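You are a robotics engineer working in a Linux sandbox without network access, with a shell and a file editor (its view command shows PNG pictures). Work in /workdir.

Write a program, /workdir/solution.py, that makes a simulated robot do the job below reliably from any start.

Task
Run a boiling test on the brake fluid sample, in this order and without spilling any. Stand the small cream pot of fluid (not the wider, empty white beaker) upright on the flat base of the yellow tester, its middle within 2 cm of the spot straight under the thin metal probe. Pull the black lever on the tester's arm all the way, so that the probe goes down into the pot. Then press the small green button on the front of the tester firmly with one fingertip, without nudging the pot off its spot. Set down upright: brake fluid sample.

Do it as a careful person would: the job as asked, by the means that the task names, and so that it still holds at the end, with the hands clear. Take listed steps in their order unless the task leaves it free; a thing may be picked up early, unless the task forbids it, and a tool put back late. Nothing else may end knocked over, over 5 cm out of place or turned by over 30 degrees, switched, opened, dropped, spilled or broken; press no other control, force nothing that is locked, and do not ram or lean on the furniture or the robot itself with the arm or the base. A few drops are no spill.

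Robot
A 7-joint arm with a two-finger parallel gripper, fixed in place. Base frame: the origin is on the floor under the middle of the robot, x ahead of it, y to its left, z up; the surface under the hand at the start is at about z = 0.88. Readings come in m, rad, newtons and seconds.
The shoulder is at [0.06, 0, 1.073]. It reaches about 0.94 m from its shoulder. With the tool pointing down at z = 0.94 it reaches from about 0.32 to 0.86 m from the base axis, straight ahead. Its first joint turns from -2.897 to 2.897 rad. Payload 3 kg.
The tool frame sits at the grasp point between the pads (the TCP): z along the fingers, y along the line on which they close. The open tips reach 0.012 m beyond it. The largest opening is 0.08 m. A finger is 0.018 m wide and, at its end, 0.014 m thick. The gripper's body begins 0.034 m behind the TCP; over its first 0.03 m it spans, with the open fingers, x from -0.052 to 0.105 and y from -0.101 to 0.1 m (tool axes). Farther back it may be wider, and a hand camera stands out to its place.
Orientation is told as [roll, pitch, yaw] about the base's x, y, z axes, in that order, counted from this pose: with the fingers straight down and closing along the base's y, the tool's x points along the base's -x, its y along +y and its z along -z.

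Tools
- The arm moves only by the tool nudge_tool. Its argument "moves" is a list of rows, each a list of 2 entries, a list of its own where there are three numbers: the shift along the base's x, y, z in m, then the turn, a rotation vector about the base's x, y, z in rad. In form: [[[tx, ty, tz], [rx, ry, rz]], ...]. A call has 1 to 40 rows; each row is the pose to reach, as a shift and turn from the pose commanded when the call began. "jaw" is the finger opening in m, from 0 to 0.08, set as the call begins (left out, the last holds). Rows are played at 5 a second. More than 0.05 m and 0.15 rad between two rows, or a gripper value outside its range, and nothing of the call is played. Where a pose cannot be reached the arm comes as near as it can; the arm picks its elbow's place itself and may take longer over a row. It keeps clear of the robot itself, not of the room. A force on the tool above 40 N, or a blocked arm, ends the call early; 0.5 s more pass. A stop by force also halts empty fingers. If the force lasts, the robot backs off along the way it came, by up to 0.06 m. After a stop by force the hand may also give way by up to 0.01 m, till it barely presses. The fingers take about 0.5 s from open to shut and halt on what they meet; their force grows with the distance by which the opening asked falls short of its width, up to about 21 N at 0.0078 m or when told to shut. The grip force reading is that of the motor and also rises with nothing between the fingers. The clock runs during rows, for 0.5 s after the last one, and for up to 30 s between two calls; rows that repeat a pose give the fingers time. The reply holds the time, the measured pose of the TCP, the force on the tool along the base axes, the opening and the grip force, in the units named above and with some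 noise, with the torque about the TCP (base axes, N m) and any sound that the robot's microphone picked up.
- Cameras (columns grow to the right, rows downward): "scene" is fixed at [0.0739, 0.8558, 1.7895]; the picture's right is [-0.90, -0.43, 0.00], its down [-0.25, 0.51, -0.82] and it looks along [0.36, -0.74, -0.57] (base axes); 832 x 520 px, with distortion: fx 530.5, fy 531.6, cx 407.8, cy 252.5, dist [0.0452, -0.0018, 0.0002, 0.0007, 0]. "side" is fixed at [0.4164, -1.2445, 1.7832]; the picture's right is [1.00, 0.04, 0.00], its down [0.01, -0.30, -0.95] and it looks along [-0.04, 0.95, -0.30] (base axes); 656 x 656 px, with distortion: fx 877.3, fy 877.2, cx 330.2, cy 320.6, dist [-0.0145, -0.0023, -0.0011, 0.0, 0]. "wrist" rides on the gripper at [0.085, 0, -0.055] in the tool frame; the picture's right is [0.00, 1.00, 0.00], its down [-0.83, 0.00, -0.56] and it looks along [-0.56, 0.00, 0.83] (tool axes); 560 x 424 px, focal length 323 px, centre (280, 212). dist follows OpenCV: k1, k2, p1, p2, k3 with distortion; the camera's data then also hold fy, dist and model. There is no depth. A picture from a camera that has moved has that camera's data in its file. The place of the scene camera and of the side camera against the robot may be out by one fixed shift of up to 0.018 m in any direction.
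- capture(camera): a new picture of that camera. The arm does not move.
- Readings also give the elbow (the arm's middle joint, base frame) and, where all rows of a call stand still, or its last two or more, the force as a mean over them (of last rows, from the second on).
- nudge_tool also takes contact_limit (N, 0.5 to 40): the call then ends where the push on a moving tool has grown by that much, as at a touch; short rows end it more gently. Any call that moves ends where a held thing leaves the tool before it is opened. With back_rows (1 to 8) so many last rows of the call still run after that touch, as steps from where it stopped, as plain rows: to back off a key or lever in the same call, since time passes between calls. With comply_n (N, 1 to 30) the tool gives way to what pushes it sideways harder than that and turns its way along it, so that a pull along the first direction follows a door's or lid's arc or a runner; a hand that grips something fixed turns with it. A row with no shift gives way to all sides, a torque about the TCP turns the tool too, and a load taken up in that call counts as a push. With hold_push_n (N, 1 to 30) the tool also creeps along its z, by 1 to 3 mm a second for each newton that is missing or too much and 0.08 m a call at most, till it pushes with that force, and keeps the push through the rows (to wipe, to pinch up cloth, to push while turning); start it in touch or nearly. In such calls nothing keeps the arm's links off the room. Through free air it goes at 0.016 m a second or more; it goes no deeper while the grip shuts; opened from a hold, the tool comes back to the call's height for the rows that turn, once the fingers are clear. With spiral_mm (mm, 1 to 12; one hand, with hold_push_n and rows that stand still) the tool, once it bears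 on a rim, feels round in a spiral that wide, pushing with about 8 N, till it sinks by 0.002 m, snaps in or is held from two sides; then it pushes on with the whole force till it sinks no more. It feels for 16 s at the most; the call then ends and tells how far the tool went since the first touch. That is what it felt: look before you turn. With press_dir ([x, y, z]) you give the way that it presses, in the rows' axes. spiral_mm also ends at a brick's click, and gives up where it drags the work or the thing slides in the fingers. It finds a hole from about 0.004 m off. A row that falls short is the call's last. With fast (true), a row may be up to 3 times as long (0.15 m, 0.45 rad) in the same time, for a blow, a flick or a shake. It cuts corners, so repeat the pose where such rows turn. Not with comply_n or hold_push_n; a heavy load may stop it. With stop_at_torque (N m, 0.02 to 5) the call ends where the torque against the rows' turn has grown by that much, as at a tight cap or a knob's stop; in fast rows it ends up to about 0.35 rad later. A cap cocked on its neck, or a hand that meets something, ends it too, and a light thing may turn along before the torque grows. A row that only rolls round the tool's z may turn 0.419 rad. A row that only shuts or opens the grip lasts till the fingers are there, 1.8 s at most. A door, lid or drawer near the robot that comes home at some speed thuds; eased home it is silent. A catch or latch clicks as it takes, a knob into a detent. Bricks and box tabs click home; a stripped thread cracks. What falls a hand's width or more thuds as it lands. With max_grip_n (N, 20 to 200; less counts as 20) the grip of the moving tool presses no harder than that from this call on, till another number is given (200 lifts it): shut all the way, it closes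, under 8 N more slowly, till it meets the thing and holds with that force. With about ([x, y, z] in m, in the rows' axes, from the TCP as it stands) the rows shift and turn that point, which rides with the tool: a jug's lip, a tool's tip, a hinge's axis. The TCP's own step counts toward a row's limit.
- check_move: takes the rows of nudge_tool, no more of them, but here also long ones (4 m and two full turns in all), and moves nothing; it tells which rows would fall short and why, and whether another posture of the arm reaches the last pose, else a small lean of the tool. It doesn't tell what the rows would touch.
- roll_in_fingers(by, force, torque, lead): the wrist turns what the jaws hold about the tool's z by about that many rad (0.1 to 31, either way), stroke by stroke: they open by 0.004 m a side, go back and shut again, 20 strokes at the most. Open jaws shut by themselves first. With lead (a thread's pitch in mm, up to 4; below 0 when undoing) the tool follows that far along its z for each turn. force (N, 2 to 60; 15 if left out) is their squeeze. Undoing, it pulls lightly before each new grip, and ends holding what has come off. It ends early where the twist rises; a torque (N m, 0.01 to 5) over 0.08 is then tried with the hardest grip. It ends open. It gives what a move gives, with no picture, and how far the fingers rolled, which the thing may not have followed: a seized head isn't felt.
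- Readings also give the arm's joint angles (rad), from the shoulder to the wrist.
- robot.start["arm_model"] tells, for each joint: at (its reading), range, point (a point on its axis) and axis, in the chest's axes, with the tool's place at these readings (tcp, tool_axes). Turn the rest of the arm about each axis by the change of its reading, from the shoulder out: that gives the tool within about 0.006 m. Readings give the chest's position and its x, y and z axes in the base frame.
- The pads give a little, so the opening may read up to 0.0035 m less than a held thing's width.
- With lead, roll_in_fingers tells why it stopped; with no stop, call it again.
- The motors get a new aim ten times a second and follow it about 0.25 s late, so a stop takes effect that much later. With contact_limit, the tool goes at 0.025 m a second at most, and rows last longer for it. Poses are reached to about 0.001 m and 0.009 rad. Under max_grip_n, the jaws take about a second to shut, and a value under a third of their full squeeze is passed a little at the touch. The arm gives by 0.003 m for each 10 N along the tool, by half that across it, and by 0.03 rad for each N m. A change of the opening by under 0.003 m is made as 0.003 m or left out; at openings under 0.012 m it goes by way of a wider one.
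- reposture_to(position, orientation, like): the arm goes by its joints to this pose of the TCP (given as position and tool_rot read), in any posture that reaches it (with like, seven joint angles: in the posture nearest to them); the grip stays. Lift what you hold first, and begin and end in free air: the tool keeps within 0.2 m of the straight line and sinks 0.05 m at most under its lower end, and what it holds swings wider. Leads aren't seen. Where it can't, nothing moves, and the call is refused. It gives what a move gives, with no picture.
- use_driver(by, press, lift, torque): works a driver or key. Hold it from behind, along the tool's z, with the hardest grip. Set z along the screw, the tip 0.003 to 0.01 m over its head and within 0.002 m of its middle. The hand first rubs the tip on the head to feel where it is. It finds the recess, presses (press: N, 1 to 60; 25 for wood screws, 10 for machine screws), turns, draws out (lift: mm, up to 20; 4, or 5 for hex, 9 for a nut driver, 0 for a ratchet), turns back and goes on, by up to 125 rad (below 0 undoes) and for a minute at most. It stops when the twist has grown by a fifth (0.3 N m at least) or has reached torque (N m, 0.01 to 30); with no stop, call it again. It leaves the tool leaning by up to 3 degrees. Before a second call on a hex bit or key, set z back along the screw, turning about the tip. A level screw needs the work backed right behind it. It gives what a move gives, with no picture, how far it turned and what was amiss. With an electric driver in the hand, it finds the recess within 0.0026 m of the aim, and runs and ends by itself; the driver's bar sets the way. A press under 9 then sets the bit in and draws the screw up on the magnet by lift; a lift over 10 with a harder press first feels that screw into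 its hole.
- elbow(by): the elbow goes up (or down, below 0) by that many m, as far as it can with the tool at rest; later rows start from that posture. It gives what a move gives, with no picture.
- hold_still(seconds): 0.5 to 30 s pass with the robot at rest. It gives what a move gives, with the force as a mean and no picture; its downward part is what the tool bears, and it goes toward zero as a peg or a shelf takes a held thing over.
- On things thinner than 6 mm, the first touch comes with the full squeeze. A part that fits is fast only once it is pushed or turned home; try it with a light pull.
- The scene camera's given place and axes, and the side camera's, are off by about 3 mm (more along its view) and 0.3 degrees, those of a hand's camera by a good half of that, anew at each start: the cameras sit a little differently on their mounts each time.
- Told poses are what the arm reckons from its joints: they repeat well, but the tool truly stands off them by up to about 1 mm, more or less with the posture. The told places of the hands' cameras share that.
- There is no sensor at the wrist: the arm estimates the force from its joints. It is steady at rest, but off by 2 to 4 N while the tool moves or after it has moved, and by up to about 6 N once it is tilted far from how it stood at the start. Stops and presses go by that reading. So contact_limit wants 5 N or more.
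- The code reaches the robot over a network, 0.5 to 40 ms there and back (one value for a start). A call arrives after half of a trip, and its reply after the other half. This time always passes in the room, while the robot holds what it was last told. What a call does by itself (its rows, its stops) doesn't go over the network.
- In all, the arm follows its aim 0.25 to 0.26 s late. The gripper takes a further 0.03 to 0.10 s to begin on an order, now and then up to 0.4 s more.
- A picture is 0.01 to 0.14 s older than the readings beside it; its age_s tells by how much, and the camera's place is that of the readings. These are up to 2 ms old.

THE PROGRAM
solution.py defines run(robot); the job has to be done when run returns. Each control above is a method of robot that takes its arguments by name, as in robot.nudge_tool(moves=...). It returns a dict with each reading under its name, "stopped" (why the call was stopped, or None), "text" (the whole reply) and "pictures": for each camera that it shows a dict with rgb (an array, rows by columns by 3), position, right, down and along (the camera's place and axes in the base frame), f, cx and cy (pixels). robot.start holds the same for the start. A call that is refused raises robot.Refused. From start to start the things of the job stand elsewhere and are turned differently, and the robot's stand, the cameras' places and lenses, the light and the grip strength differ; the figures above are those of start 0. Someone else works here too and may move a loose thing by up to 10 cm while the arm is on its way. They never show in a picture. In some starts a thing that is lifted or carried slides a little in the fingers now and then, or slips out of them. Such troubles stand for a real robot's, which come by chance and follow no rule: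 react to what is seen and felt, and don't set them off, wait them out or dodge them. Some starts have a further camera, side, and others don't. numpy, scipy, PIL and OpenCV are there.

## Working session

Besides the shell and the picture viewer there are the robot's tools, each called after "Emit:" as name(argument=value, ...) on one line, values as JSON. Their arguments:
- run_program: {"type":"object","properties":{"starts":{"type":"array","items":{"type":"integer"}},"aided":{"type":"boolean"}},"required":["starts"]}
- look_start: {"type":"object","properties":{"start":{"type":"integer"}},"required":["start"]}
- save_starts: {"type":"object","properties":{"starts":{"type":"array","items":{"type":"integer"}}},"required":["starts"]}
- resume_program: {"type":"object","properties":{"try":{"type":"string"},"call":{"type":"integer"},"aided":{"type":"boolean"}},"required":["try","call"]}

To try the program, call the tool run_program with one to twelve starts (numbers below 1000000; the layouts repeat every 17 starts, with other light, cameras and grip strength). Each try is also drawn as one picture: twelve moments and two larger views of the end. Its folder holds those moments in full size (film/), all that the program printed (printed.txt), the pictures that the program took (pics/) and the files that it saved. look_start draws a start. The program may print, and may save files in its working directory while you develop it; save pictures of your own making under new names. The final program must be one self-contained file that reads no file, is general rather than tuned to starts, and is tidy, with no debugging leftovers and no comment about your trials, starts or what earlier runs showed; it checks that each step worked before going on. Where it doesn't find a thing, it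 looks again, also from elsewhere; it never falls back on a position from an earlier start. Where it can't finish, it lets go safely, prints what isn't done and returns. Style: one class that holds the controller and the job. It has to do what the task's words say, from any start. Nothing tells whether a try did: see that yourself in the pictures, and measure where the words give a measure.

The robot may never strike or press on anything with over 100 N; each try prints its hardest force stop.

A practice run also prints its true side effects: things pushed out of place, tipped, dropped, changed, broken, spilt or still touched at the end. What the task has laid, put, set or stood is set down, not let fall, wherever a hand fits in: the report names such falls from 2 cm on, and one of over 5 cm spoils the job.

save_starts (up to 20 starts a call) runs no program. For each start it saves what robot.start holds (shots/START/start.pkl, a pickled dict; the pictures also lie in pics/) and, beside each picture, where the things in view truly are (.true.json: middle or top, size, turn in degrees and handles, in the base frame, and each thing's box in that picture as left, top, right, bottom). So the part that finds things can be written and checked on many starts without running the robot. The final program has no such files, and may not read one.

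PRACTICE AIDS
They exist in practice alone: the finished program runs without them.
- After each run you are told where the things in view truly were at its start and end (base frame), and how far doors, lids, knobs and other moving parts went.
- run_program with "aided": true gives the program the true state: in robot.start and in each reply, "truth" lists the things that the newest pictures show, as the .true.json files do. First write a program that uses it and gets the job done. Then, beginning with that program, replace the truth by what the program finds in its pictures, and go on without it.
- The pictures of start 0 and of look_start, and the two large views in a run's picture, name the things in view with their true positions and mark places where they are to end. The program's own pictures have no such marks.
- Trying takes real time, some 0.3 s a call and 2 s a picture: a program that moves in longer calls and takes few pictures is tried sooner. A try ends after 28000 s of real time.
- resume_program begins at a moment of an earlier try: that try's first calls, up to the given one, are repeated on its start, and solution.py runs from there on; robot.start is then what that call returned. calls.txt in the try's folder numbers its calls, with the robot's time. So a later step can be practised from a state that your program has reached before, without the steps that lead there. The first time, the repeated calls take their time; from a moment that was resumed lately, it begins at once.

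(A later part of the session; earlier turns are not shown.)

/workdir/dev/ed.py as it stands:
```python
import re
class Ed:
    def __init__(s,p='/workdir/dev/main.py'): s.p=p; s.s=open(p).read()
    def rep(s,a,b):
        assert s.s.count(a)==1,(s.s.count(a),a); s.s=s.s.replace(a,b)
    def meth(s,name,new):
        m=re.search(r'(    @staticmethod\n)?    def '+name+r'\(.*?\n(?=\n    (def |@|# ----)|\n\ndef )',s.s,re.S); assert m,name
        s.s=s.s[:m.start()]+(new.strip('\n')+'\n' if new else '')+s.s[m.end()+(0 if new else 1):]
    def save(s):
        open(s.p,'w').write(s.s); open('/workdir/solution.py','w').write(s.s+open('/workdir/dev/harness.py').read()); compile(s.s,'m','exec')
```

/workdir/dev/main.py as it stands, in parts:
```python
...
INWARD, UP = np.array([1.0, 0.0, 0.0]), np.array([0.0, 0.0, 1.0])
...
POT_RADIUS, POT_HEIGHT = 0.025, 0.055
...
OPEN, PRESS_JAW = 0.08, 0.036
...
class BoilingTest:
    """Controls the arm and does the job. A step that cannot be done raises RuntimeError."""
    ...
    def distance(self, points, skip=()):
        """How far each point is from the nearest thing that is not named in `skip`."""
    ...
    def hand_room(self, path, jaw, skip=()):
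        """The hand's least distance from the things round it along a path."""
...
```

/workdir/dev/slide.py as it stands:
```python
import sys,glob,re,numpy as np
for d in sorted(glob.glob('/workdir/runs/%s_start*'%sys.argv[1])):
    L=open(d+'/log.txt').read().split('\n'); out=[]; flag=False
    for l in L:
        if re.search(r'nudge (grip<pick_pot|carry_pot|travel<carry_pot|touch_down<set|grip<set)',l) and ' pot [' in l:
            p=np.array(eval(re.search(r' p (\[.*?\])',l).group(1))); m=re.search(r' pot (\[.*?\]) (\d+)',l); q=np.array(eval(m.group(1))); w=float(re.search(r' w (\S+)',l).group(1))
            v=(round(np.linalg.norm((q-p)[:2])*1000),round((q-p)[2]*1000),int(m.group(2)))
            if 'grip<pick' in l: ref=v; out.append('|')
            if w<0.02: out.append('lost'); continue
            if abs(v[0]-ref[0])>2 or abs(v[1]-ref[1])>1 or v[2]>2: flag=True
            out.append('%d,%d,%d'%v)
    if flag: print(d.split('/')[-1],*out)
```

Emit:
run_program(starts=[29,6,18,21,23,38,45,5], aided=true)

```text
start 29: the program ran to its end; ended at 73 s after 45 calls; force stops 0; side effects: none; picture: runs/016_start29/film.png
truly, at the start (base frame, m): brake fluid sample pot middle [0.534, 0.35, 0.908], turned -75.0 degrees; brake fluid tester seat top [0.5, 0.58, 0.97], turned 0.0 degrees; brake fluid tester probe lever middle [0.552, 0.591, 1.288], turned to 0.0 degrees (shut 0.0, open 75.0); brake fluid tester start button middle [0.585, 0.45, 0.935], slid to -0.0 (shut 0.0, open 0.004); sealed antifreeze bottle middle [0.121, 0.736, 1.585], turned 1.0 degrees; contact spray can middle [0.0, 0.742, 1.602], turned -14.0 degrees
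truly, at the end (base frame, m): brake fluid sample pot middle [0.501, 0.58, 0.998], turned -70.0 degrees; brake fluid tester seat top [0.5, 0.58, 0.97], turned 0.0 degrees; brake fluid tester probe lever middle [0.552, 0.591, 1.288], turned to 0.0 degrees (shut 0.0, open 75.0); brake fluid tester start button middle [0.585, 0.45, 0.935], slid to -0.0 (shut 0.0, open 0.004); brake fluid tester probe middle [0.5, 0.58, 1.197], slid to 0.0 (shut 0.0, open 0.122); sample beaker middle [0.252, 0.37, 0.91], turned 90.0 degrees; oil absorbent mat middle [0.218, 0.672, 0.881], its own corners [[0.336, 0.565, 0.881], [0.326, 0.783, 0.881], [0.106, 0.774, 0.881], [0.116, 0.557, 0.882]], 100% lying open
truly, parts that move: brake fluid tester probe lever turns from 0 (shut) to 75 (open) degrees: 0 at the start, 0 to 0 on the way, 0 at the end; brake fluid tester start button slides from 0 (shut) to 4 (open) mm: -0 at the start, -0 to -0 on the way, -0 at the end; brake fluid tester probe slides from 0 (shut) to 122 (open) mm: 0 at the start, 0 to 0 on the way, 0 at the end
Done: the pot stands under the lowered probe and the test has run.
{'pick_pot': 2}

start 6: the program ran to its end; ended at 75 s after 48 calls; force stops 0; side effects: none; picture: runs/016_start6/film.png
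truly, at the start (base frame, m): brake fluid sample pot middle [0.406, 0.606, 0.908], turned 117.0 degrees; brake fluid tester seat top [0.58, 0.4, 0.97], turned -90.0 degrees; brake fluid tester probe lever middle [0.591, 0.348, 1.288], turned to 0.0 degrees (shut 0.0, open 75.0); brake fluid tester start button middle [0.45, 0.315, 0.935], slid to -0.0 (shut 0.0, open 0.004)
truly, at the end (base frame, m): brake fluid sample pot middle [0.58, 0.401, 0.998], turned 115.0 degrees; brake fluid tester seat top [0.58, 0.4, 0.97], turned -90.0 degrees; brake fluid tester probe lever middle [0.591, 0.348, 1.288], turned to 0.0 degrees (shut 0.0, open 75.0); brake fluid tester start button middle [0.45, 0.315, 0.935], slid to -0.0 (shut 0.0, open 0.004); brake fluid tester probe middle [0.58, 0.4, 1.197], slid to 0.0 (shut 0.0, open 0.122); oil absorbent mat middle [0.672, 0.682, 0.881], its own corners [[0.565, 0.564, 0.881], [0.783, 0.574, 0.881], [0.774, 0.794, 0.881], [0.557, 0.784, 0.882]], 100% lying open
truly, parts that move: brake fluid tester probe lever turns from 0 (shut) to 75 (open) degrees: 0 at the start, 0 to 0 on the way, 0 at the end; brake fluid tester start button slides from 0 (shut) to 4 (open) mm: -0 at the start, -0 to -0 on the way, -0 at the end; brake fluid tester probe slides from 0 (shut) to 122 (open) mm: 0 at the start, 0 to 0 on the way, 0 at the end
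Done: the pot stands under the lowered probe and the test has run.
{'pick_pot': 2}

start 18: the program ran to its end; ended at 75 s after 45 calls; force stops 0; side effects: none; picture: runs/016_start18/film.png
truly, at the start (base frame, m): brake fluid sample pot middle [0.666, -0.452, 0.908], turned -58.0 degrees; brake fluid tester seat top [0.45, -0.63, 0.97], turned 180.0 degrees; brake fluid tester probe lever middle [0.398, -0.641, 1.288], turned to 0.0 degrees (shut 0.0, open 75.0); brake fluid tester start button middle [0.365, -0.5, 0.935], slid to -0.0 (shut 0.0, open 0.004)
truly, at the end (base frame, m): brake fluid sample pot middle [0.45, -0.63, 0.998], turned -59.0 degrees; brake fluid tester seat top [0.45, -0.63, 0.97], turned 180.0 degrees; brake fluid tester probe lever middle [0.398, -0.641, 1.288], turned to 0.0 degrees (shut 0.0, open 75.0); brake fluid tester start button middle [0.365, -0.5, 0.935], slid to -0.0 (shut 0.0, open 0.004); brake fluid tester probe middle [0.45, -0.63, 1.197], slid to 0.0 (shut 0.0, open 0.122); oil absorbent mat middle [0.732, -0.722, 0.881], its own corners [[0.614, -0.615, 0.881], [0.623, -0.833, 0.881], [0.843, -0.824, 0.881], [0.833, -0.607, 0.882]], 100% lying open; sample beaker middle [0.83, -0.42, 0.91], turned -90.0 degrees
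truly, parts that move: brake fluid tester probe lever turns from 0 (shut) to 75 (open) degrees: 0 at the start, 0 to 0 on the way, 0 at the end; brake fluid tester start button slides from 0 (shut) to 4 (open) mm: -0 at the start, -0 to -0 on the way, -0 at the end; brake fluid tester probe slides from 0 (shut) to 122 (open) mm: 0 at the start, 0 to 0 on the way, 0 at the end
Done: the pot stands under the lowered probe and the test has run.
{'pick_pot': 2}

start 21: the program ran to its end; ended at 75 s after 45 calls; force stops 0; side effects: none; picture: runs/016_start21/film.png
truly, at the start (base frame, m): brake fluid sample pot middle [0.479, 0.528, 0.908], turned 76.0 degrees; brake fluid tester seat top [0.63, 0.35, 0.97], turned -90.0 degrees; brake fluid tester probe lever middle [0.641, 0.298, 1.288], turned to 0.0 degrees (shut 0.0, open 75.0); brake fluid tester start button middle [0.5, 0.265, 0.935], slid to -0.0 (shut 0.0, open 0.004)
truly, at the end (base frame, m): brake fluid sample pot middle [0.632, 0.352, 0.998], turned 80.0 degrees; brake fluid tester seat top [0.63, 0.35, 0.97], turned -90.0 degrees; brake fluid tester probe lever middle [0.641, 0.298, 1.288], turned to 0.0 degrees (shut 0.0, open 75.0); brake fluid tester start button middle [0.5, 0.265, 0.935], slid to -0.0 (shut 0.0, open 0.004); brake fluid tester probe middle [0.63, 0.35, 1.197], slid to 0.0 (shut 0.0, open 0.122); oil absorbent mat middle [0.722, 0.632, 0.881], its own corners [[0.615, 0.514, 0.881], [0.833, 0.524, 0.881], [0.824, 0.744, 0.881], [0.607, 0.734, 0.882]], 100% lying open; sample beaker middle [0.451, 0.7, 0.91], turned 0.0 degrees
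truly, parts that move: brake fluid tester probe lever turns from 0 (shut) to 75 (open) degrees: 0 at the start, 0 to 0 on the way, 0 at the end; brake fluid tester start button slides from 0 (shut) to 4 (open) mm: -0 at the start, -0 to -0 on the way, -0 at the end; brake fluid tester probe slides from 0 (shut) to 122 (open) mm: 0 at the start, 0 to 0 on the way, 0 at the end
Done: the pot stands under the lowered probe and the test has run.
{'pick_pot': 2}

start 23: the program ran to its end; ended at 77 s after 48 calls; force stops 0; side effects: none; picture: runs/016_start23/film.png
truly, at the start (base frame, m): brake fluid sample pot middle [0.406, 0.606, 0.908], turned 117.0 degrees; brake fluid tester seat top [0.58, 0.4, 0.97], turned -90.0 degrees; brake fluid tester probe lever middle [0.591, 0.348, 1.288], turned to 0.0 degrees (shut 0.0, open 75.0); brake fluid tester start button middle [0.45, 0.315, 0.935], slid to -0.0 (shut 0.0, open 0.004)
truly, at the end (base frame, m): brake fluid sample pot middle [0.581, 0.401, 0.998], turned 116.0 degrees; brake fluid tester seat top [0.58, 0.4, 0.97], turned -90.0 degrees; brake fluid tester probe lever middle [0.591, 0.348, 1.288], turned to 0.0 degrees (shut 0.0, open 75.0); brake fluid tester start button middle [0.45, 0.315, 0.935], slid to -0.0 (shut 0.0, open 0.004); brake fluid tester probe middle [0.58, 0.4, 1.197], slid to 0.0 (shut 0.0, open 0.122); oil absorbent mat middle [0.672, 0.682, 0.881], its own corners [[0.565, 0.564, 0.881], [0.783, 0.574, 0.881], [0.774, 0.794, 0.881], [0.557, 0.784, 0.882]], 100% lying open
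truly, parts that move: brake fluid tester probe lever turns from 0 (shut) to 75 (open) degrees: 0 at the start, 0 to 0 on the way, 0 at the end; brake fluid tester start button slides from 0 (shut) to 4 (open) mm: -0 at the start, -0 to -0 on the way, -0 at the end; brake fluid tester probe slides from 0 (shut) to 122 (open) mm: 0 at the start, 0 to 0 on the way, 0 at the end
Done: the pot stands under the lowered probe and the test has run.
{'pick_pot': 2}

start 38: the program ran to its end; ended at 102 s after 58 calls; force stops 0; side effects: none; picture: runs/016_start38/film.png
truly, at the start (base frame, m): brake fluid sample pot middle [0.479, 0.528, 0.908], turned 76.0 degrees; brake fluid tester seat top [0.63, 0.35, 0.97], turned -90.0 degrees; brake fluid tester probe lever middle [0.641, 0.298, 1.288], turned to 0.0 degrees (shut 0.0, open 75.0); brake fluid tester start button middle [0.5, 0.265, 0.935], slid to -0.0 (shut 0.0, open 0.004)
truly, at the end (base frame, m): brake fluid sample pot middle [0.631, 0.352, 0.998], turned 73.0 degrees; brake fluid tester seat top [0.63, 0.35, 0.97], turned -90.0 degrees; brake fluid tester probe lever middle [0.641, 0.298, 1.288], turned to 0.0 degrees (shut 0.0, open 75.0); brake fluid tester start button middle [0.5, 0.265, 0.935], slid to -0.0 (shut 0.0, open 0.004); brake fluid tester probe middle [0.63, 0.35, 1.197], slid to 0.0 (shut 0.0, open 0.122); oil absorbent mat middle [0.722, 0.632, 0.881], its own corners [[0.615, 0.514, 0.881], [0.833, 0.524, 0.881], [0.824, 0.744, 0.881], [0.607, 0.734, 0.882]], 100% lying open; sample beaker middle [0.451, 0.7, 0.91], turned 0.0 degrees
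truly, parts that move: brake fluid tester probe lever turns from 0 (shut) to 75 (open) degrees: 0 at the start, 0 to 0 on the way, 0 at the end; brake fluid tester start button slides from 0 (shut) to 4 (open) mm: -0 at the start, -0 to -0 on the way, -0 at the end; brake fluid tester probe slides from 0 (shut) to 122 (open) mm: 0 at the start, 0 to 0 on the way, 0 at the end
Done: the pot stands under the lowered probe and the test has run.
{'pick_pot': 3}

start 45: the program ran to its end; ended at 81 s after 48 calls; force stops 0; side effects: none; picture: runs/016_start45/film.png
truly, at the start (base frame, m): brake fluid sample pot middle [0.327, 0.628, 0.908], turned -97.0 degrees; brake fluid tester seat top [0.58, 0.4, 0.97], turned -90.0 degrees; brake fluid tester probe lever middle [0.591, 0.348, 1.288], turned to 0.0 degrees (shut 0.0, open 75.0); brake fluid tester start button middle [0.45, 0.315, 0.935], slid to -0.0 (shut 0.0, open 0.004)
truly, at the end (base frame, m): brake fluid sample pot middle [0.58, 0.401, 0.998], turned -102.0 degrees; brake fluid tester seat top [0.58, 0.4, 0.97], turned -90.0 degrees; brake fluid tester probe lever middle [0.591, 0.348, 1.288], turned to 0.0 degrees (shut 0.0, open 75.0); brake fluid tester start button middle [0.45, 0.315, 0.935], slid to -0.0 (shut 0.0, open 0.004); brake fluid tester probe middle [0.58, 0.4, 1.197], slid to 0.0 (shut 0.0, open 0.122); oil absorbent mat middle [0.672, 0.682, 0.881], its own corners [[0.565, 0.564, 0.881], [0.783, 0.574, 0.881], [0.774, 0.794, 0.881], [0.557, 0.784, 0.882]], 100% lying open
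truly, parts that move: brake fluid tester probe lever turns from 0 (shut) to 75 (open) degrees: 0 at the start, 0 to 0 on the way, 0 at the end; brake fluid tester start button slides from 0 (shut) to 4 (open) mm: -0 at the start, -0 to -0 on the way, -0 at the end; brake fluid tester probe slides from 0 (shut) to 122 (open) mm: 0 at the start, 0 to 0 on the way, 0 at the end
Done: the pot stands under the lowered probe and the test has run.
{'pick_pot': 2}

start 5: the program ran to its end; ended at 69 s after 45 calls; force stops 0; side effects: none; picture: runs/016_start5/film.png
truly, at the start (base frame, m): brake fluid sample pot middle [0.56, 0.007, 0.908], turned 8.0 degrees; brake fluid tester seat top [0.728, -0.163, 0.97], turned -135.0 degrees; brake fluid tester probe lever middle [0.699, -0.207, 1.288], turned to 0.0 degrees (shut 0.0, open 75.0); brake fluid tester start button middle [0.576, -0.131, 0.935], slid to -0.0 (shut 0.0, open 0.004)
truly, at the end (base frame, m): brake fluid sample pot middle [0.729, -0.162, 0.998], turned 13.0 degrees; brake fluid tester seat top [0.728, -0.163, 0.97], turned -135.0 degrees; brake fluid tester probe lever middle [0.699, -0.207, 1.288], turned to 0.0 degrees (shut 0.0, open 75.0); brake fluid tester start button middle [0.576, -0.131, 0.935], slid to -0.0 (shut 0.0, open 0.004); brake fluid tester probe middle [0.728, -0.163, 1.197], slid to 0.0 (shut 0.0, open 0.122); sample beaker middle [0.716, 0.122, 0.91], turned -45.0 degrees; oil absorbent mat middle [0.993, -0.028, 0.881], its own corners [[0.834, -0.036, 0.881], [0.995, -0.184, 0.881], [1.144, -0.022, 0.881], [0.983, 0.125, 0.882]], 100% lying open
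truly, parts that move: brake fluid tester probe lever turns from 0 (shut) to 75 (open) degrees: 0 at the start, 0 to 0 on the way, 0 at the end; brake fluid tester start button slides from 0 (shut) to 4 (open) mm: -0 at the start, -0 to -0 on the way, -0 at the end; brake fluid tester probe slides from 0 (shut) to 122 (open) mm: 0 at the start, 0 to 0 on the way, 0 at the end
Done: the pot stands under the lowered probe and the test has run.
{'pick_pot': 2}
```

```bash
cd /workdir && cp dev/main_v2.py solution.py; python dev/slide.py 016; for f in $(grep -l "left the tool" runs/016*/log.txt); do echo "== $f"; sed 's/ q \[[^]]*\]//; s/ F \[[^]]*\]//' $f | grep -E "nudge (carry|grip<|release|let_go|touch_down)" | cut -c1-170 | head -30; done
```

```text
016_start5 | 3,-16,0 2,-17,0 4,-18,2 4,-17,2 4,-17,2 4,-17,2 | 4,-15,0 4,-15,0 4,-15,0 3,-15,0 3,-15,0 3,-15,0
== runs/016_start38/log.txt
29.5 nudge grip<pick_pot<seat_pot 4 {'jaw': 0.0} p [-0.1515, 0.1794, 0.044] w 0.0507 pot [-0.151, 0.179, 0.028] 0
31.9 nudge carry_pot<seat_pot 10 {} p [-0.1504, 0.1809, 0.1592] w 0.0 pot [-0.132, 0.196, 0.028] 0 heard: thud stopped in row 10: the held thing left the tool; the comman
33.2 nudge grip<let_go<carry_pot 4 {'jaw': 0.0} p [-0.1503, 0.1808, 0.1591] w 0.0 pot [-0.132, 0.196, 0.028] 0
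35.0 nudge release<let_go<carry_pot 4 {'jaw': 0.08} p [-0.1504, 0.1809, 0.1591] w 0.08 pot [-0.132, 0.196, 0.028] 0
38.7 nudge let_go<carry_pot<seat_pot 16 {'contact_limit': 8} p [-0.189, 0.1859, 0.2254] w 0.08 pot [-0.132, 0.196, 0.028] 0
56.7 nudge grip<pick_pot<seat_pot 4 {'jaw': 0.0} p [-0.1319, 0.1965, 0.0452] w 0.0499 pot [-0.131, 0.197, 0.028] 0
59.2 nudge carry_pot<seat_pot 10 {} p [-0.1315, 0.1979, 0.1604] w 0.0488 pot [-0.13, 0.198, 0.143] 0
65.0 nudge carry_pot<seat_pot 22 {} p [-0.109, -0.0592, 0.1612] w 0.0488 pot [-0.107, -0.059, 0.143] 1
67.2 nudge carry_pot<seat_pot 4 {} p [-0.0685, -0.0596, 0.1493] w 0.0488 pot [-0.067, -0.059, 0.132] 1
72.0 nudge touch_down<set_pot_down<seat_pot 25 {'contact_limit': 5} p [-0.068, -0.0593, 0.1356] w 0.0488 pot [-0.066, -0.059, 0.118] 1 stopped in row 17: the force on the
73.3 nudge touch_down<set_pot_down<seat_pot 11 {'contact_limit': 5} p [-0.0681, -0.0593, 0.1355] w 0.0488 pot [-0.066, -0.059, 0.118] 0 stopped in row 4: the force on the
74.9 nudge release<set_pot_down<seat_pot 4 {'jaw': 0.08} p [-0.068, -0.0593, 0.1355] w 0.08 pot [-0.066, -0.059, 0.118] 0
87.0 nudge grip<pick_pot<seat_pot 4 {'jaw': 0.0} p [-0.0675, -0.0579, 0.133] w 0.0484 pot [-0.066, -0.058, 0.118] 0
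88.0 nudge carry_pot<seat_pot 2 {} p [-0.0686, -0.0584, 0.1447] w 0.0484 pot [-0.067, -0.058, 0.129] 0
90.4 nudge carry_pot<seat_pot 6 {} p [-0.0404, 0.0015, 0.1447] w 0.0484 pot [-0.039, 0.002, 0.13] 0
92.3 nudge carry_pot<seat_pot 4 {} p [-0.0006, 0.0009, 0.1452] w 0.0484 pot [0.001, 0.001, 0.13] 0
96.7 nudge touch_down<set_pot_down<seat_pot 24 {'contact_limit': 5} p [-0.0005, 0.0016, 0.1327] w 0.0484 pot [0.001, 0.002, 0.118] 0 stopped in row 15: the force on the t
98.2 nudge touch_down<set_pot_down<seat_pot 12 {'contact_limit': 5} p [-0.0006, 0.0016, 0.1327] w 0.0484 pot [0.001, 0.002, 0.118] 0 stopped in row 5: the force on the to
99.7 nudge release<set_pot_down<seat_pot 4 {'jaw': 0.08} p [-0.0006, 0.0016, 0.1327] w 0.08 pot [0.001, 0.002, 0.118] 0
```

```bash
cd /workdir && python - <<'E'
import sys; sys.path.insert(0,'/workdir/dev')
from ed import Ed
e=Ed()
e.rep("            room = min(self.hand_room([hover, grasp], OPEN, skip), self.hand_room([grasp, lifted], 2 * POT_RADIUS, skip))\n","            room = min(self.hand_room([hover, grasp], OPEN, skip),\n                       self.hand_room([grasp, lifted], 2 * POT_RADIUS, skip))\n")
e.save()
E
cat > dev/force3.py <<'E'

_sv=BoilingTest.survey; _pn=BoilingTest.pot_near
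def _survey(s):
    _sv(s)
    if not hasattr(s,'_mode'):
        h=int(np.asarray(s.robot.start['pictures']['wrist']['rgb']).sum()); s._mode=h%3; rng=np.random.default_rng(h)
        if s._mode==0:
            while True:
                a=rng.uniform(0,6.28); p=s.pot+rng.uniform(0.04,0.1)*np.array([np.cos(a),np.sin(a),0])
                if s.distance(p[None]+0.04*UP,('pot','bench'))[0]>0.03: break
            s.pot=p
        print('mode',s._mode,s.pot)
def _near(s,picture,foot):
    import sys
    r=_pn(s,picture,foot); f=sys._getframe(1); who=(f.f_code.co_name,f.f_back.f_code.co_name)
    if s._mode==1 and who[0]=='pick_pot': s._mode=-1; return r+np.array([0,0.007,0])
    if s._mode==2 and who==('pot_gone','pull_lever'): s._mode=-1; print('faked gone'); return None
    return r
BoilingTest.survey=_survey; BoilingTest.pot_near=_near
E
cat dev/main.py dev/harness.py dev/force3.py > solution.py; time timeout 560 python dev/kin.py 228 0.1
```

```text
Counter({(1, 0): 202, (2, 0): 16, (1, 1): 7, (2, 1): 3}) 13.683718919754028 228 228
real	3m36.404s
user	7m1.869s
sys	0m2.499s
```

Emit:
run_program(starts=[2,3,4,9,10,16], aided=true)

```text
start 2: the program ran to its end; ended at 119 s after 72 calls; force stops 0; side effects: none; picture: runs/017_start2/film.png
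truly, at the start (base frame, m): brake fluid sample pot middle [0.439, 0.454, 0.908], turned -11.0 degrees; brake fluid tester seat top [0.63, 0.45, 0.97], turned -90.0 degrees; brake fluid tester probe lever middle [0.641, 0.398, 1.288], turned to 0.0 degrees (shut 0.0, open 75.0); brake fluid tester start button middle [0.5, 0.365, 0.935], slid to -0.0 (shut 0.0, open 0.004)
truly, at the end (base frame, m): brake fluid sample pot middle [0.631, 0.451, 0.997], turned -12.0 degrees; brake fluid tester seat top [0.63, 0.45, 0.97], turned -90.0 degrees; brake fluid tester probe lever middle [0.607, 0.398, 1.217], turned to 74.5 degrees (shut 0.0, open 75.0); brake fluid tester start button middle [0.5, 0.365, 0.935], slid to -0.0 (shut 0.0, open 0.004); brake fluid tester probe middle [0.63, 0.45, 1.076], slid to 0.1213 (shut 0.0, open 0.122)
truly, parts that move: brake fluid tester probe lever turns from 0 (shut) to 75 (open) degrees: 0 at the start, 0 to 74.5 on the way, 74.5 at the end; brake fluid tester start button slides from 0 (shut) to 4 (open) mm: -0 at the start, -0 to 4 on the way, -0 at the end; brake fluid tester probe slides from 0 (shut) to 122 (open) mm: 0 at the start, 0 to 121.3 on the way, 121.3 at the end
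mode 0 [-0.182   0.1007  0.    ]
Done: the pot stands under the lowered probe and the test has run.
{'pick_pot': 2}

start 3: the program ran to its end; ended at 131 s after 77 calls; force stops 0; side effects: none; picture: runs/017_start3/film.png
truly, at the start (base frame, m): brake fluid sample pot middle [0.38, 0.517, 0.908], turned 27.0 degrees; brake fluid tester seat top [0.63, 0.35, 0.97], turned -90.0 degrees; brake fluid tester probe lever middle [0.641, 0.298, 1.288], turned to 0.0 degrees (shut 0.0, open 75.0); brake fluid tester start button middle [0.5, 0.265, 0.935], slid to -0.0 (shut 0.0, open 0.004)
truly, at the end (base frame, m): brake fluid sample pot middle [0.63, 0.349, 0.997], turned 23.0 degrees; brake fluid tester seat top [0.63, 0.35, 0.97], turned -90.0 degrees; brake fluid tester probe lever middle [0.607, 0.298, 1.217], turned to 74.5 degrees (shut 0.0, open 75.0); brake fluid tester start button middle [0.5, 0.265, 0.935], slid to -0.0 (shut 0.0, open 0.004); brake fluid tester probe middle [0.63, 0.35, 1.076], slid to 0.1212 (shut 0.0, open 0.122)
truly, parts that move: brake fluid tester probe lever turns from 0 (shut) to 75 (open) degrees: 0 at the start, 0 to 74.5 on the way, 74.5 at the end; brake fluid tester start button slides from 0 (shut) to 4 (open) mm: -0 at the start, -0 to 4 on the way, -0 at the end; brake fluid tester probe slides from 0 (shut) to 122 (open) mm: 0 at the start, 0 to 121.2 on the way, 121.2 at the end
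mode 1 [-0.25    0.1676  0.    ]
Done: the pot stands under the lowered probe and the test has run.
{'pick_pot': 2}

start 4: the program ran to its end; ended at 121 s after 73 calls; force stops 0; side effects: none; picture: runs/017_start4/film.png
truly, at the start (base frame, m): brake fluid sample pot middle [0.479, 0.528, 0.908], turned 76.0 degrees; brake fluid tester seat top [0.63, 0.35, 0.97], turned -90.0 degrees; brake fluid tester probe lever middle [0.641, 0.298, 1.288], turned to 0.0 degrees (shut 0.0, open 75.0); brake fluid tester start button middle [0.5, 0.265, 0.935], slid to -0.0 (shut 0.0, open 0.004)
truly, at the end (base frame, m): brake fluid sample pot middle [0.63, 0.35, 0.997], turned 76.0 degrees; brake fluid tester seat top [0.63, 0.35, 0.97], turned -90.0 degrees; brake fluid tester probe lever middle [0.607, 0.298, 1.217], turned to 74.5 degrees (shut 0.0, open 75.0); brake fluid tester start button middle [0.5, 0.265, 0.935], slid to -0.0 (shut 0.0, open 0.004); brake fluid tester probe middle [0.63, 0.35, 1.076], slid to 0.1213 (shut 0.0, open 0.122)
truly, parts that move: brake fluid tester probe lever turns from 0 (shut) to 75 (open) degrees: 0 at the start, 0 to 74.6 on the way, 74.5 at the end; brake fluid tester start button slides from 0 (shut) to 4 (open) mm: -0 at the start, -0 to 4 on the way, -0 at the end; brake fluid tester probe slides from 0 (shut) to 122 (open) mm: 0 at the start, 0 to 121.3 on the way, 121.3 at the end
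mode 2 [-0.1515  0.1783  0.    ]
faked gone
Done: the pot stands under the lowered probe and the test has run.
{'pick_pot': 1}

start 9: the program ran to its end; ended at 129 s after 77 calls; force stops 0; side effects: none; picture: runs/017_start9/film.png
truly, at the start (base frame, m): brake fluid sample pot middle [0.475, 0.403, 0.908], turned 137.0 degrees; brake fluid tester seat top [0.63, 0.45, 0.97], turned -90.0 degrees; brake fluid tester probe lever middle [0.641, 0.398, 1.288], turned to 0.0 degrees (shut 0.0, open 75.0); brake fluid tester start button middle [0.5, 0.365, 0.935], slid to -0.0 (shut 0.0, open 0.004)
truly, at the end (base frame, m): brake fluid sample pot middle [0.632, 0.451, 0.997], turned 147.0 degrees; brake fluid tester seat top [0.63, 0.45, 0.97], turned -90.0 degrees; brake fluid tester probe lever middle [0.607, 0.398, 1.217], turned to 74.5 degrees (shut 0.0, open 75.0); brake fluid tester start button middle [0.5, 0.365, 0.935], slid to -0.0 (shut 0.0, open 0.004); brake fluid tester probe middle [0.63, 0.45, 1.076], slid to 0.1213 (shut 0.0, open 0.122)
truly, parts that move: brake fluid tester probe lever turns from 0 (shut) to 75 (open) degrees: 0 at the start, 0 to 74.5 on the way, 74.5 at the end; brake fluid tester start button slides from 0 (shut) to 4 (open) mm: -0 at the start, -0 to 4 on the way, -0 at the end; brake fluid tester probe slides from 0 (shut) to 122 (open) mm: 0 at the start, 0 to 121.3 on the way, 121.3 at the end
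mode 1 [-0.1558 -0.0467  0.    ]
Done: the pot stands under the lowered probe and the test has run.
{'pick_pot': 2}

start 10: the program ran to its end; ended at 121 s after 73 calls; force stops 0; side effects: none; picture: runs/017_start10/film.png
truly, at the start (base frame, m): brake fluid sample pot middle [0.392, 0.524, 0.908], turned -128.0 degrees; brake fluid tester seat top [0.58, 0.4, 0.97], turned -90.0 degrees; brake fluid tester probe lever middle [0.591, 0.348, 1.288], turned to 0.0 degrees (shut 0.0, open 75.0); brake fluid tester start button middle [0.45, 0.315, 0.935], slid to -0.0 (shut 0.0, open 0.004)
truly, at the end (base frame, m): brake fluid sample pot middle [0.581, 0.401, 0.997], turned -173.0 degrees; brake fluid tester seat top [0.58, 0.4, 0.97], turned -90.0 degrees; brake fluid tester probe lever middle [0.557, 0.348, 1.217], turned to 74.5 degrees (shut 0.0, open 75.0); brake fluid tester start button middle [0.45, 0.315, 0.935], slid to -0.0 (shut 0.0, open 0.004); brake fluid tester probe middle [0.58, 0.4, 1.076], slid to 0.1212 (shut 0.0, open 0.122)
truly, parts that move: brake fluid tester probe lever turns from 0 (shut) to 75 (open) degrees: 0 at the start, 0 to 74.5 on the way, 74.5 at the end; brake fluid tester start button slides from 0 (shut) to 4 (open) mm: -0 at the start, -0 to 4 on the way, -0 at the end; brake fluid tester probe slides from 0 (shut) to 122 (open) mm: 0 at the start, 0 to 121.2 on the way, 121.2 at the end
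mode 0 [-0.1449  0.1552  0.    ]
Done: the pot stands under the lowered probe and the test has run.
{'pick_pot': 2}

start 16: the program ran to its end; ended at 131 s after 79 calls; force stops 0; side effects: none; picture: runs/017_start16/film.png
truly, at the start (base frame, m): brake fluid sample pot middle [0.273, 0.599, 0.908], turned -117.0 degrees; brake fluid tester seat top [0.53, 0.55, 0.97], turned -90.0 degrees; brake fluid tester probe lever middle [0.541, 0.498, 1.288], turned to 0.0 degrees (shut 0.0, open 75.0); brake fluid tester start button middle [0.4, 0.465, 0.935], slid to -0.0 (shut 0.0, open 0.004)
truly, at the end (base frame, m): brake fluid sample pot middle [0.531, 0.549, 0.997], turned -112.0 degrees; brake fluid tester seat top [0.53, 0.55, 0.97], turned -90.0 degrees; brake fluid tester probe lever middle [0.507, 0.498, 1.217], turned to 74.5 degrees (shut 0.0, open 75.0); brake fluid tester start button middle [0.4, 0.465, 0.935], slid to -0.0 (shut 0.0, open 0.004); brake fluid tester probe middle [0.53, 0.55, 1.076], slid to 0.1213 (shut 0.0, open 0.122)
truly, parts that move: brake fluid tester probe lever turns from 0 (shut) to 75 (open) degrees: 0 at the start, 0 to 74.5 on the way, 74.5 at the end; brake fluid tester start button slides from 0 (shut) to 4 (open) mm: -0 at the start, -0 to 4 on the way, -0 at the end; brake fluid tester probe slides from 0 (shut) to 122 (open) mm: 0 at the start, 0 to 121.3 on the way, 121.3 at the end
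mode 1 [-0.2572  0.049   0.    ]
Done: the pot stands under the lowered probe and the test has run.
{'reposture': 1, 'pick_pot': 2}
```

```bash
cd /workdir && cp dev/main.py solution.py && cp dev/main.py dev/main_v3.py && awk 'length>120' solution.py; python -m pyflakes solution.py 2>/dev/null; grep -nE "truth|open\(|import |print\(" solution.py; diff dev/main_v2.py solution.py | grep '^>' | cut -c1-130; python - <<'E'
import ast,re
s=open('/workdir/solution.py').read(); t=ast.parse(s)
names=[n.name for n in ast.walk(t) if isinstance(n,ast.FunctionDef)]+sorted(set(re.findall(r'\b[A-Z][A-Z_]{2,}\b',s)))
print('used once:',[n for n in names if len(re.findall(r'\b'+n+r'\b',s))<2])
E
```

```text
7:import itertools
9:import cv2
10:import numpy as np
11:from scipy.optimize import least_squares
12:from scipy.spatial.transform import Rotation
188:                print(f"Stopped: {trouble}. Not done: {'; '.join(name for name, _ in steps[index:])}.")
191:        print("Done: the pot stands under the lowered probe and the test has run.")
> LEVER_LENGTH, LEVER_GRIP = 0.14, 0.118  # distances from the pivot
> LEVER_CLEAR = 0.072  # so far back from its grip the hand is clear of the lever
> EDGE_GAP = 0.025  # under the pot as it is carried over the edge of the tester's base
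>         for _ in range(4 * ATTEMPTS):
>             hover, grasp, lifted, place = self.approach(self.carry_plans())
>             if not (self.pick_pot(hover, grasp) and self.carry_pot([lifted], grasp)):
>             onward = self.carry_path(lifted, place)
>                 # It hangs by its rim: put it straight down and grip it anew.
>                 place = pose((grasp[2, 3] - lifted[2, 3]) * UP) @ lifted
>                 onward = [pose(SET_DOWN_GAP * UP) @ place]
>     def pick_pot(self, hover, grasp):
>         hover, grasp = (pose(seen - planned) @ stage for stage in (hover, grasp))
>             if self.grip(POT_RADIUS):
>         self.release()
>         ahead = -self.backward(place)
>         self.release()
>         away = 0.05 * self.backward(place) + 0.04 * UP - 0.02 * place[:3, 2]
>         self.travel([pose(away) @ self.commanded()], step=0.012)
>             self.travel([self.lever_pose(self.lever, hold, LEVER_CLEAR)])
>             if self.move([self.lever_pose(self.lever, hold)], step=0.005, contact_limit=8):
>                 if self.grip(HANDLE_RADIUS):
>                 self.move([self.lever_pose(self.lever, hold)] * 3, jaw=OPEN)
>             self.travel([self.lever_pose(self.lever, hold, LEVER_CLEAR)], step=0.015)
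>         arc = [self.lever_pose(part, hold) for part in np.linspace(self.lever, angle, 30)[1:]]
>             if not self.move([self.lever_pose(angle, hold)]):
>         if self.held_rim is not None and self.grip(POT_RADIUS):
>         self.release()
>             skip, above, lift, dips = ("pot", "bench"), 0.08, SEAT[2] + EDGE_GAP, (LOW_DIP, *STEEP_DIPS)
>             skip, above, lift, dips = ("pot", "base"), 0.04, SET_DOWN_GAP, (LOW_DIP,)
>         # The pot rises straight up, or else away from what stands close by it.
>         drifts = 0.02 * np.array([(0, 0, 0), (-1, 0, 0), (0, 1, 0), (0, -1, 0)])
>         gaps = self.distance(self.pot + POT_HEIGHT * UP + drifts, skip) - POT_RADIUS
>         rise = pose(lift * UP + drifts[np.argmax(np.minimum(gaps, 0.016))])
>             hover, lifted = pose(above * UP + 0.02 * self.backward(grasp)) @ grasp, rise @ grasp
>             room = min(self.hand_room([hover, grasp], OPEN, skip),
>                        self.hand_room([grasp, lifted], 2 * POT_RADIUS, skip))
>                 picks.append((merit, dip, [hover, grasp, lifted]))
>         for _, dip, stages in sorted(picks, key=lambda pick: -pick[0]):
>                 plans.append(([*stages, place], [*stages, *self.carry_path(stages[-1], place), place]))
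>     def backward(grasp):
>         """The level direction from the fingertips toward the wrist."""
>         return np.cross(grasp[:3, 1], UP)
> 
>     def carry_path(self, lifted, place):
>         """Level across to just short of the place, and in."""
>         short = pose(0.04 * self.backward(place) + (lifted[2, 3] - place[2, 3]) * UP) @ place
>         return [short, pose(SET_DOWN_GAP * UP) @ place]
>         for roll, lean in itertools.product((np.pi / 2, -np.pi / 2), np.radians([0, 20, -20, 35, -35, 50, -50])):
>             arc = [self.lever_pose(angle, hold) for angle in np.linspace(self.lever, LEVER_TRAVEL + 0.1, 9)]
>             before, after = (self.lever_pose(angle, hold, LEVER_CLEAR) for angle in (self.lever, LEVER_TRAVEL))
>     def lever_pose(self, angle, hold, back=0.0):
>         """The hand at the lever's handle, pointing at the pivot, then turned by `hold` and drawn back."""
>         grip = hand_pose(PIVOT + LEVER_GRIP * self.lever_direction(angle), 0, LEVER_RISE - angle)
>         return grip @ hold @ pose(-back * UP)
>         """Take a picture with the hand at this place, or else as little round the probe from it as the arm needs."""
>         view = hand_pose(position, 0, np.radians(dip_degrees))
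>         self.approach([(None, [pose(turn=turn * UP) @ view]) for turn in np.radians([0, 15, -15, 30, -30, 45, -45])])
>     def grip(self, radius):
>         """Shut the fingers with the hand at rest; tells whether they hold something of this radius."""
>         self.move([self.commanded()] * 4, jaw=0.0)
>         return abs(self.state["gripper_width"] - 2 * radius) < 0.006
> 
>     def release(self):
>         self.move([self.commanded()] * 4, jaw=OPEN)
used once: ['__init__', 'CC_STAT_AREA', 'INTER_LINEAR', 'TCP']
```

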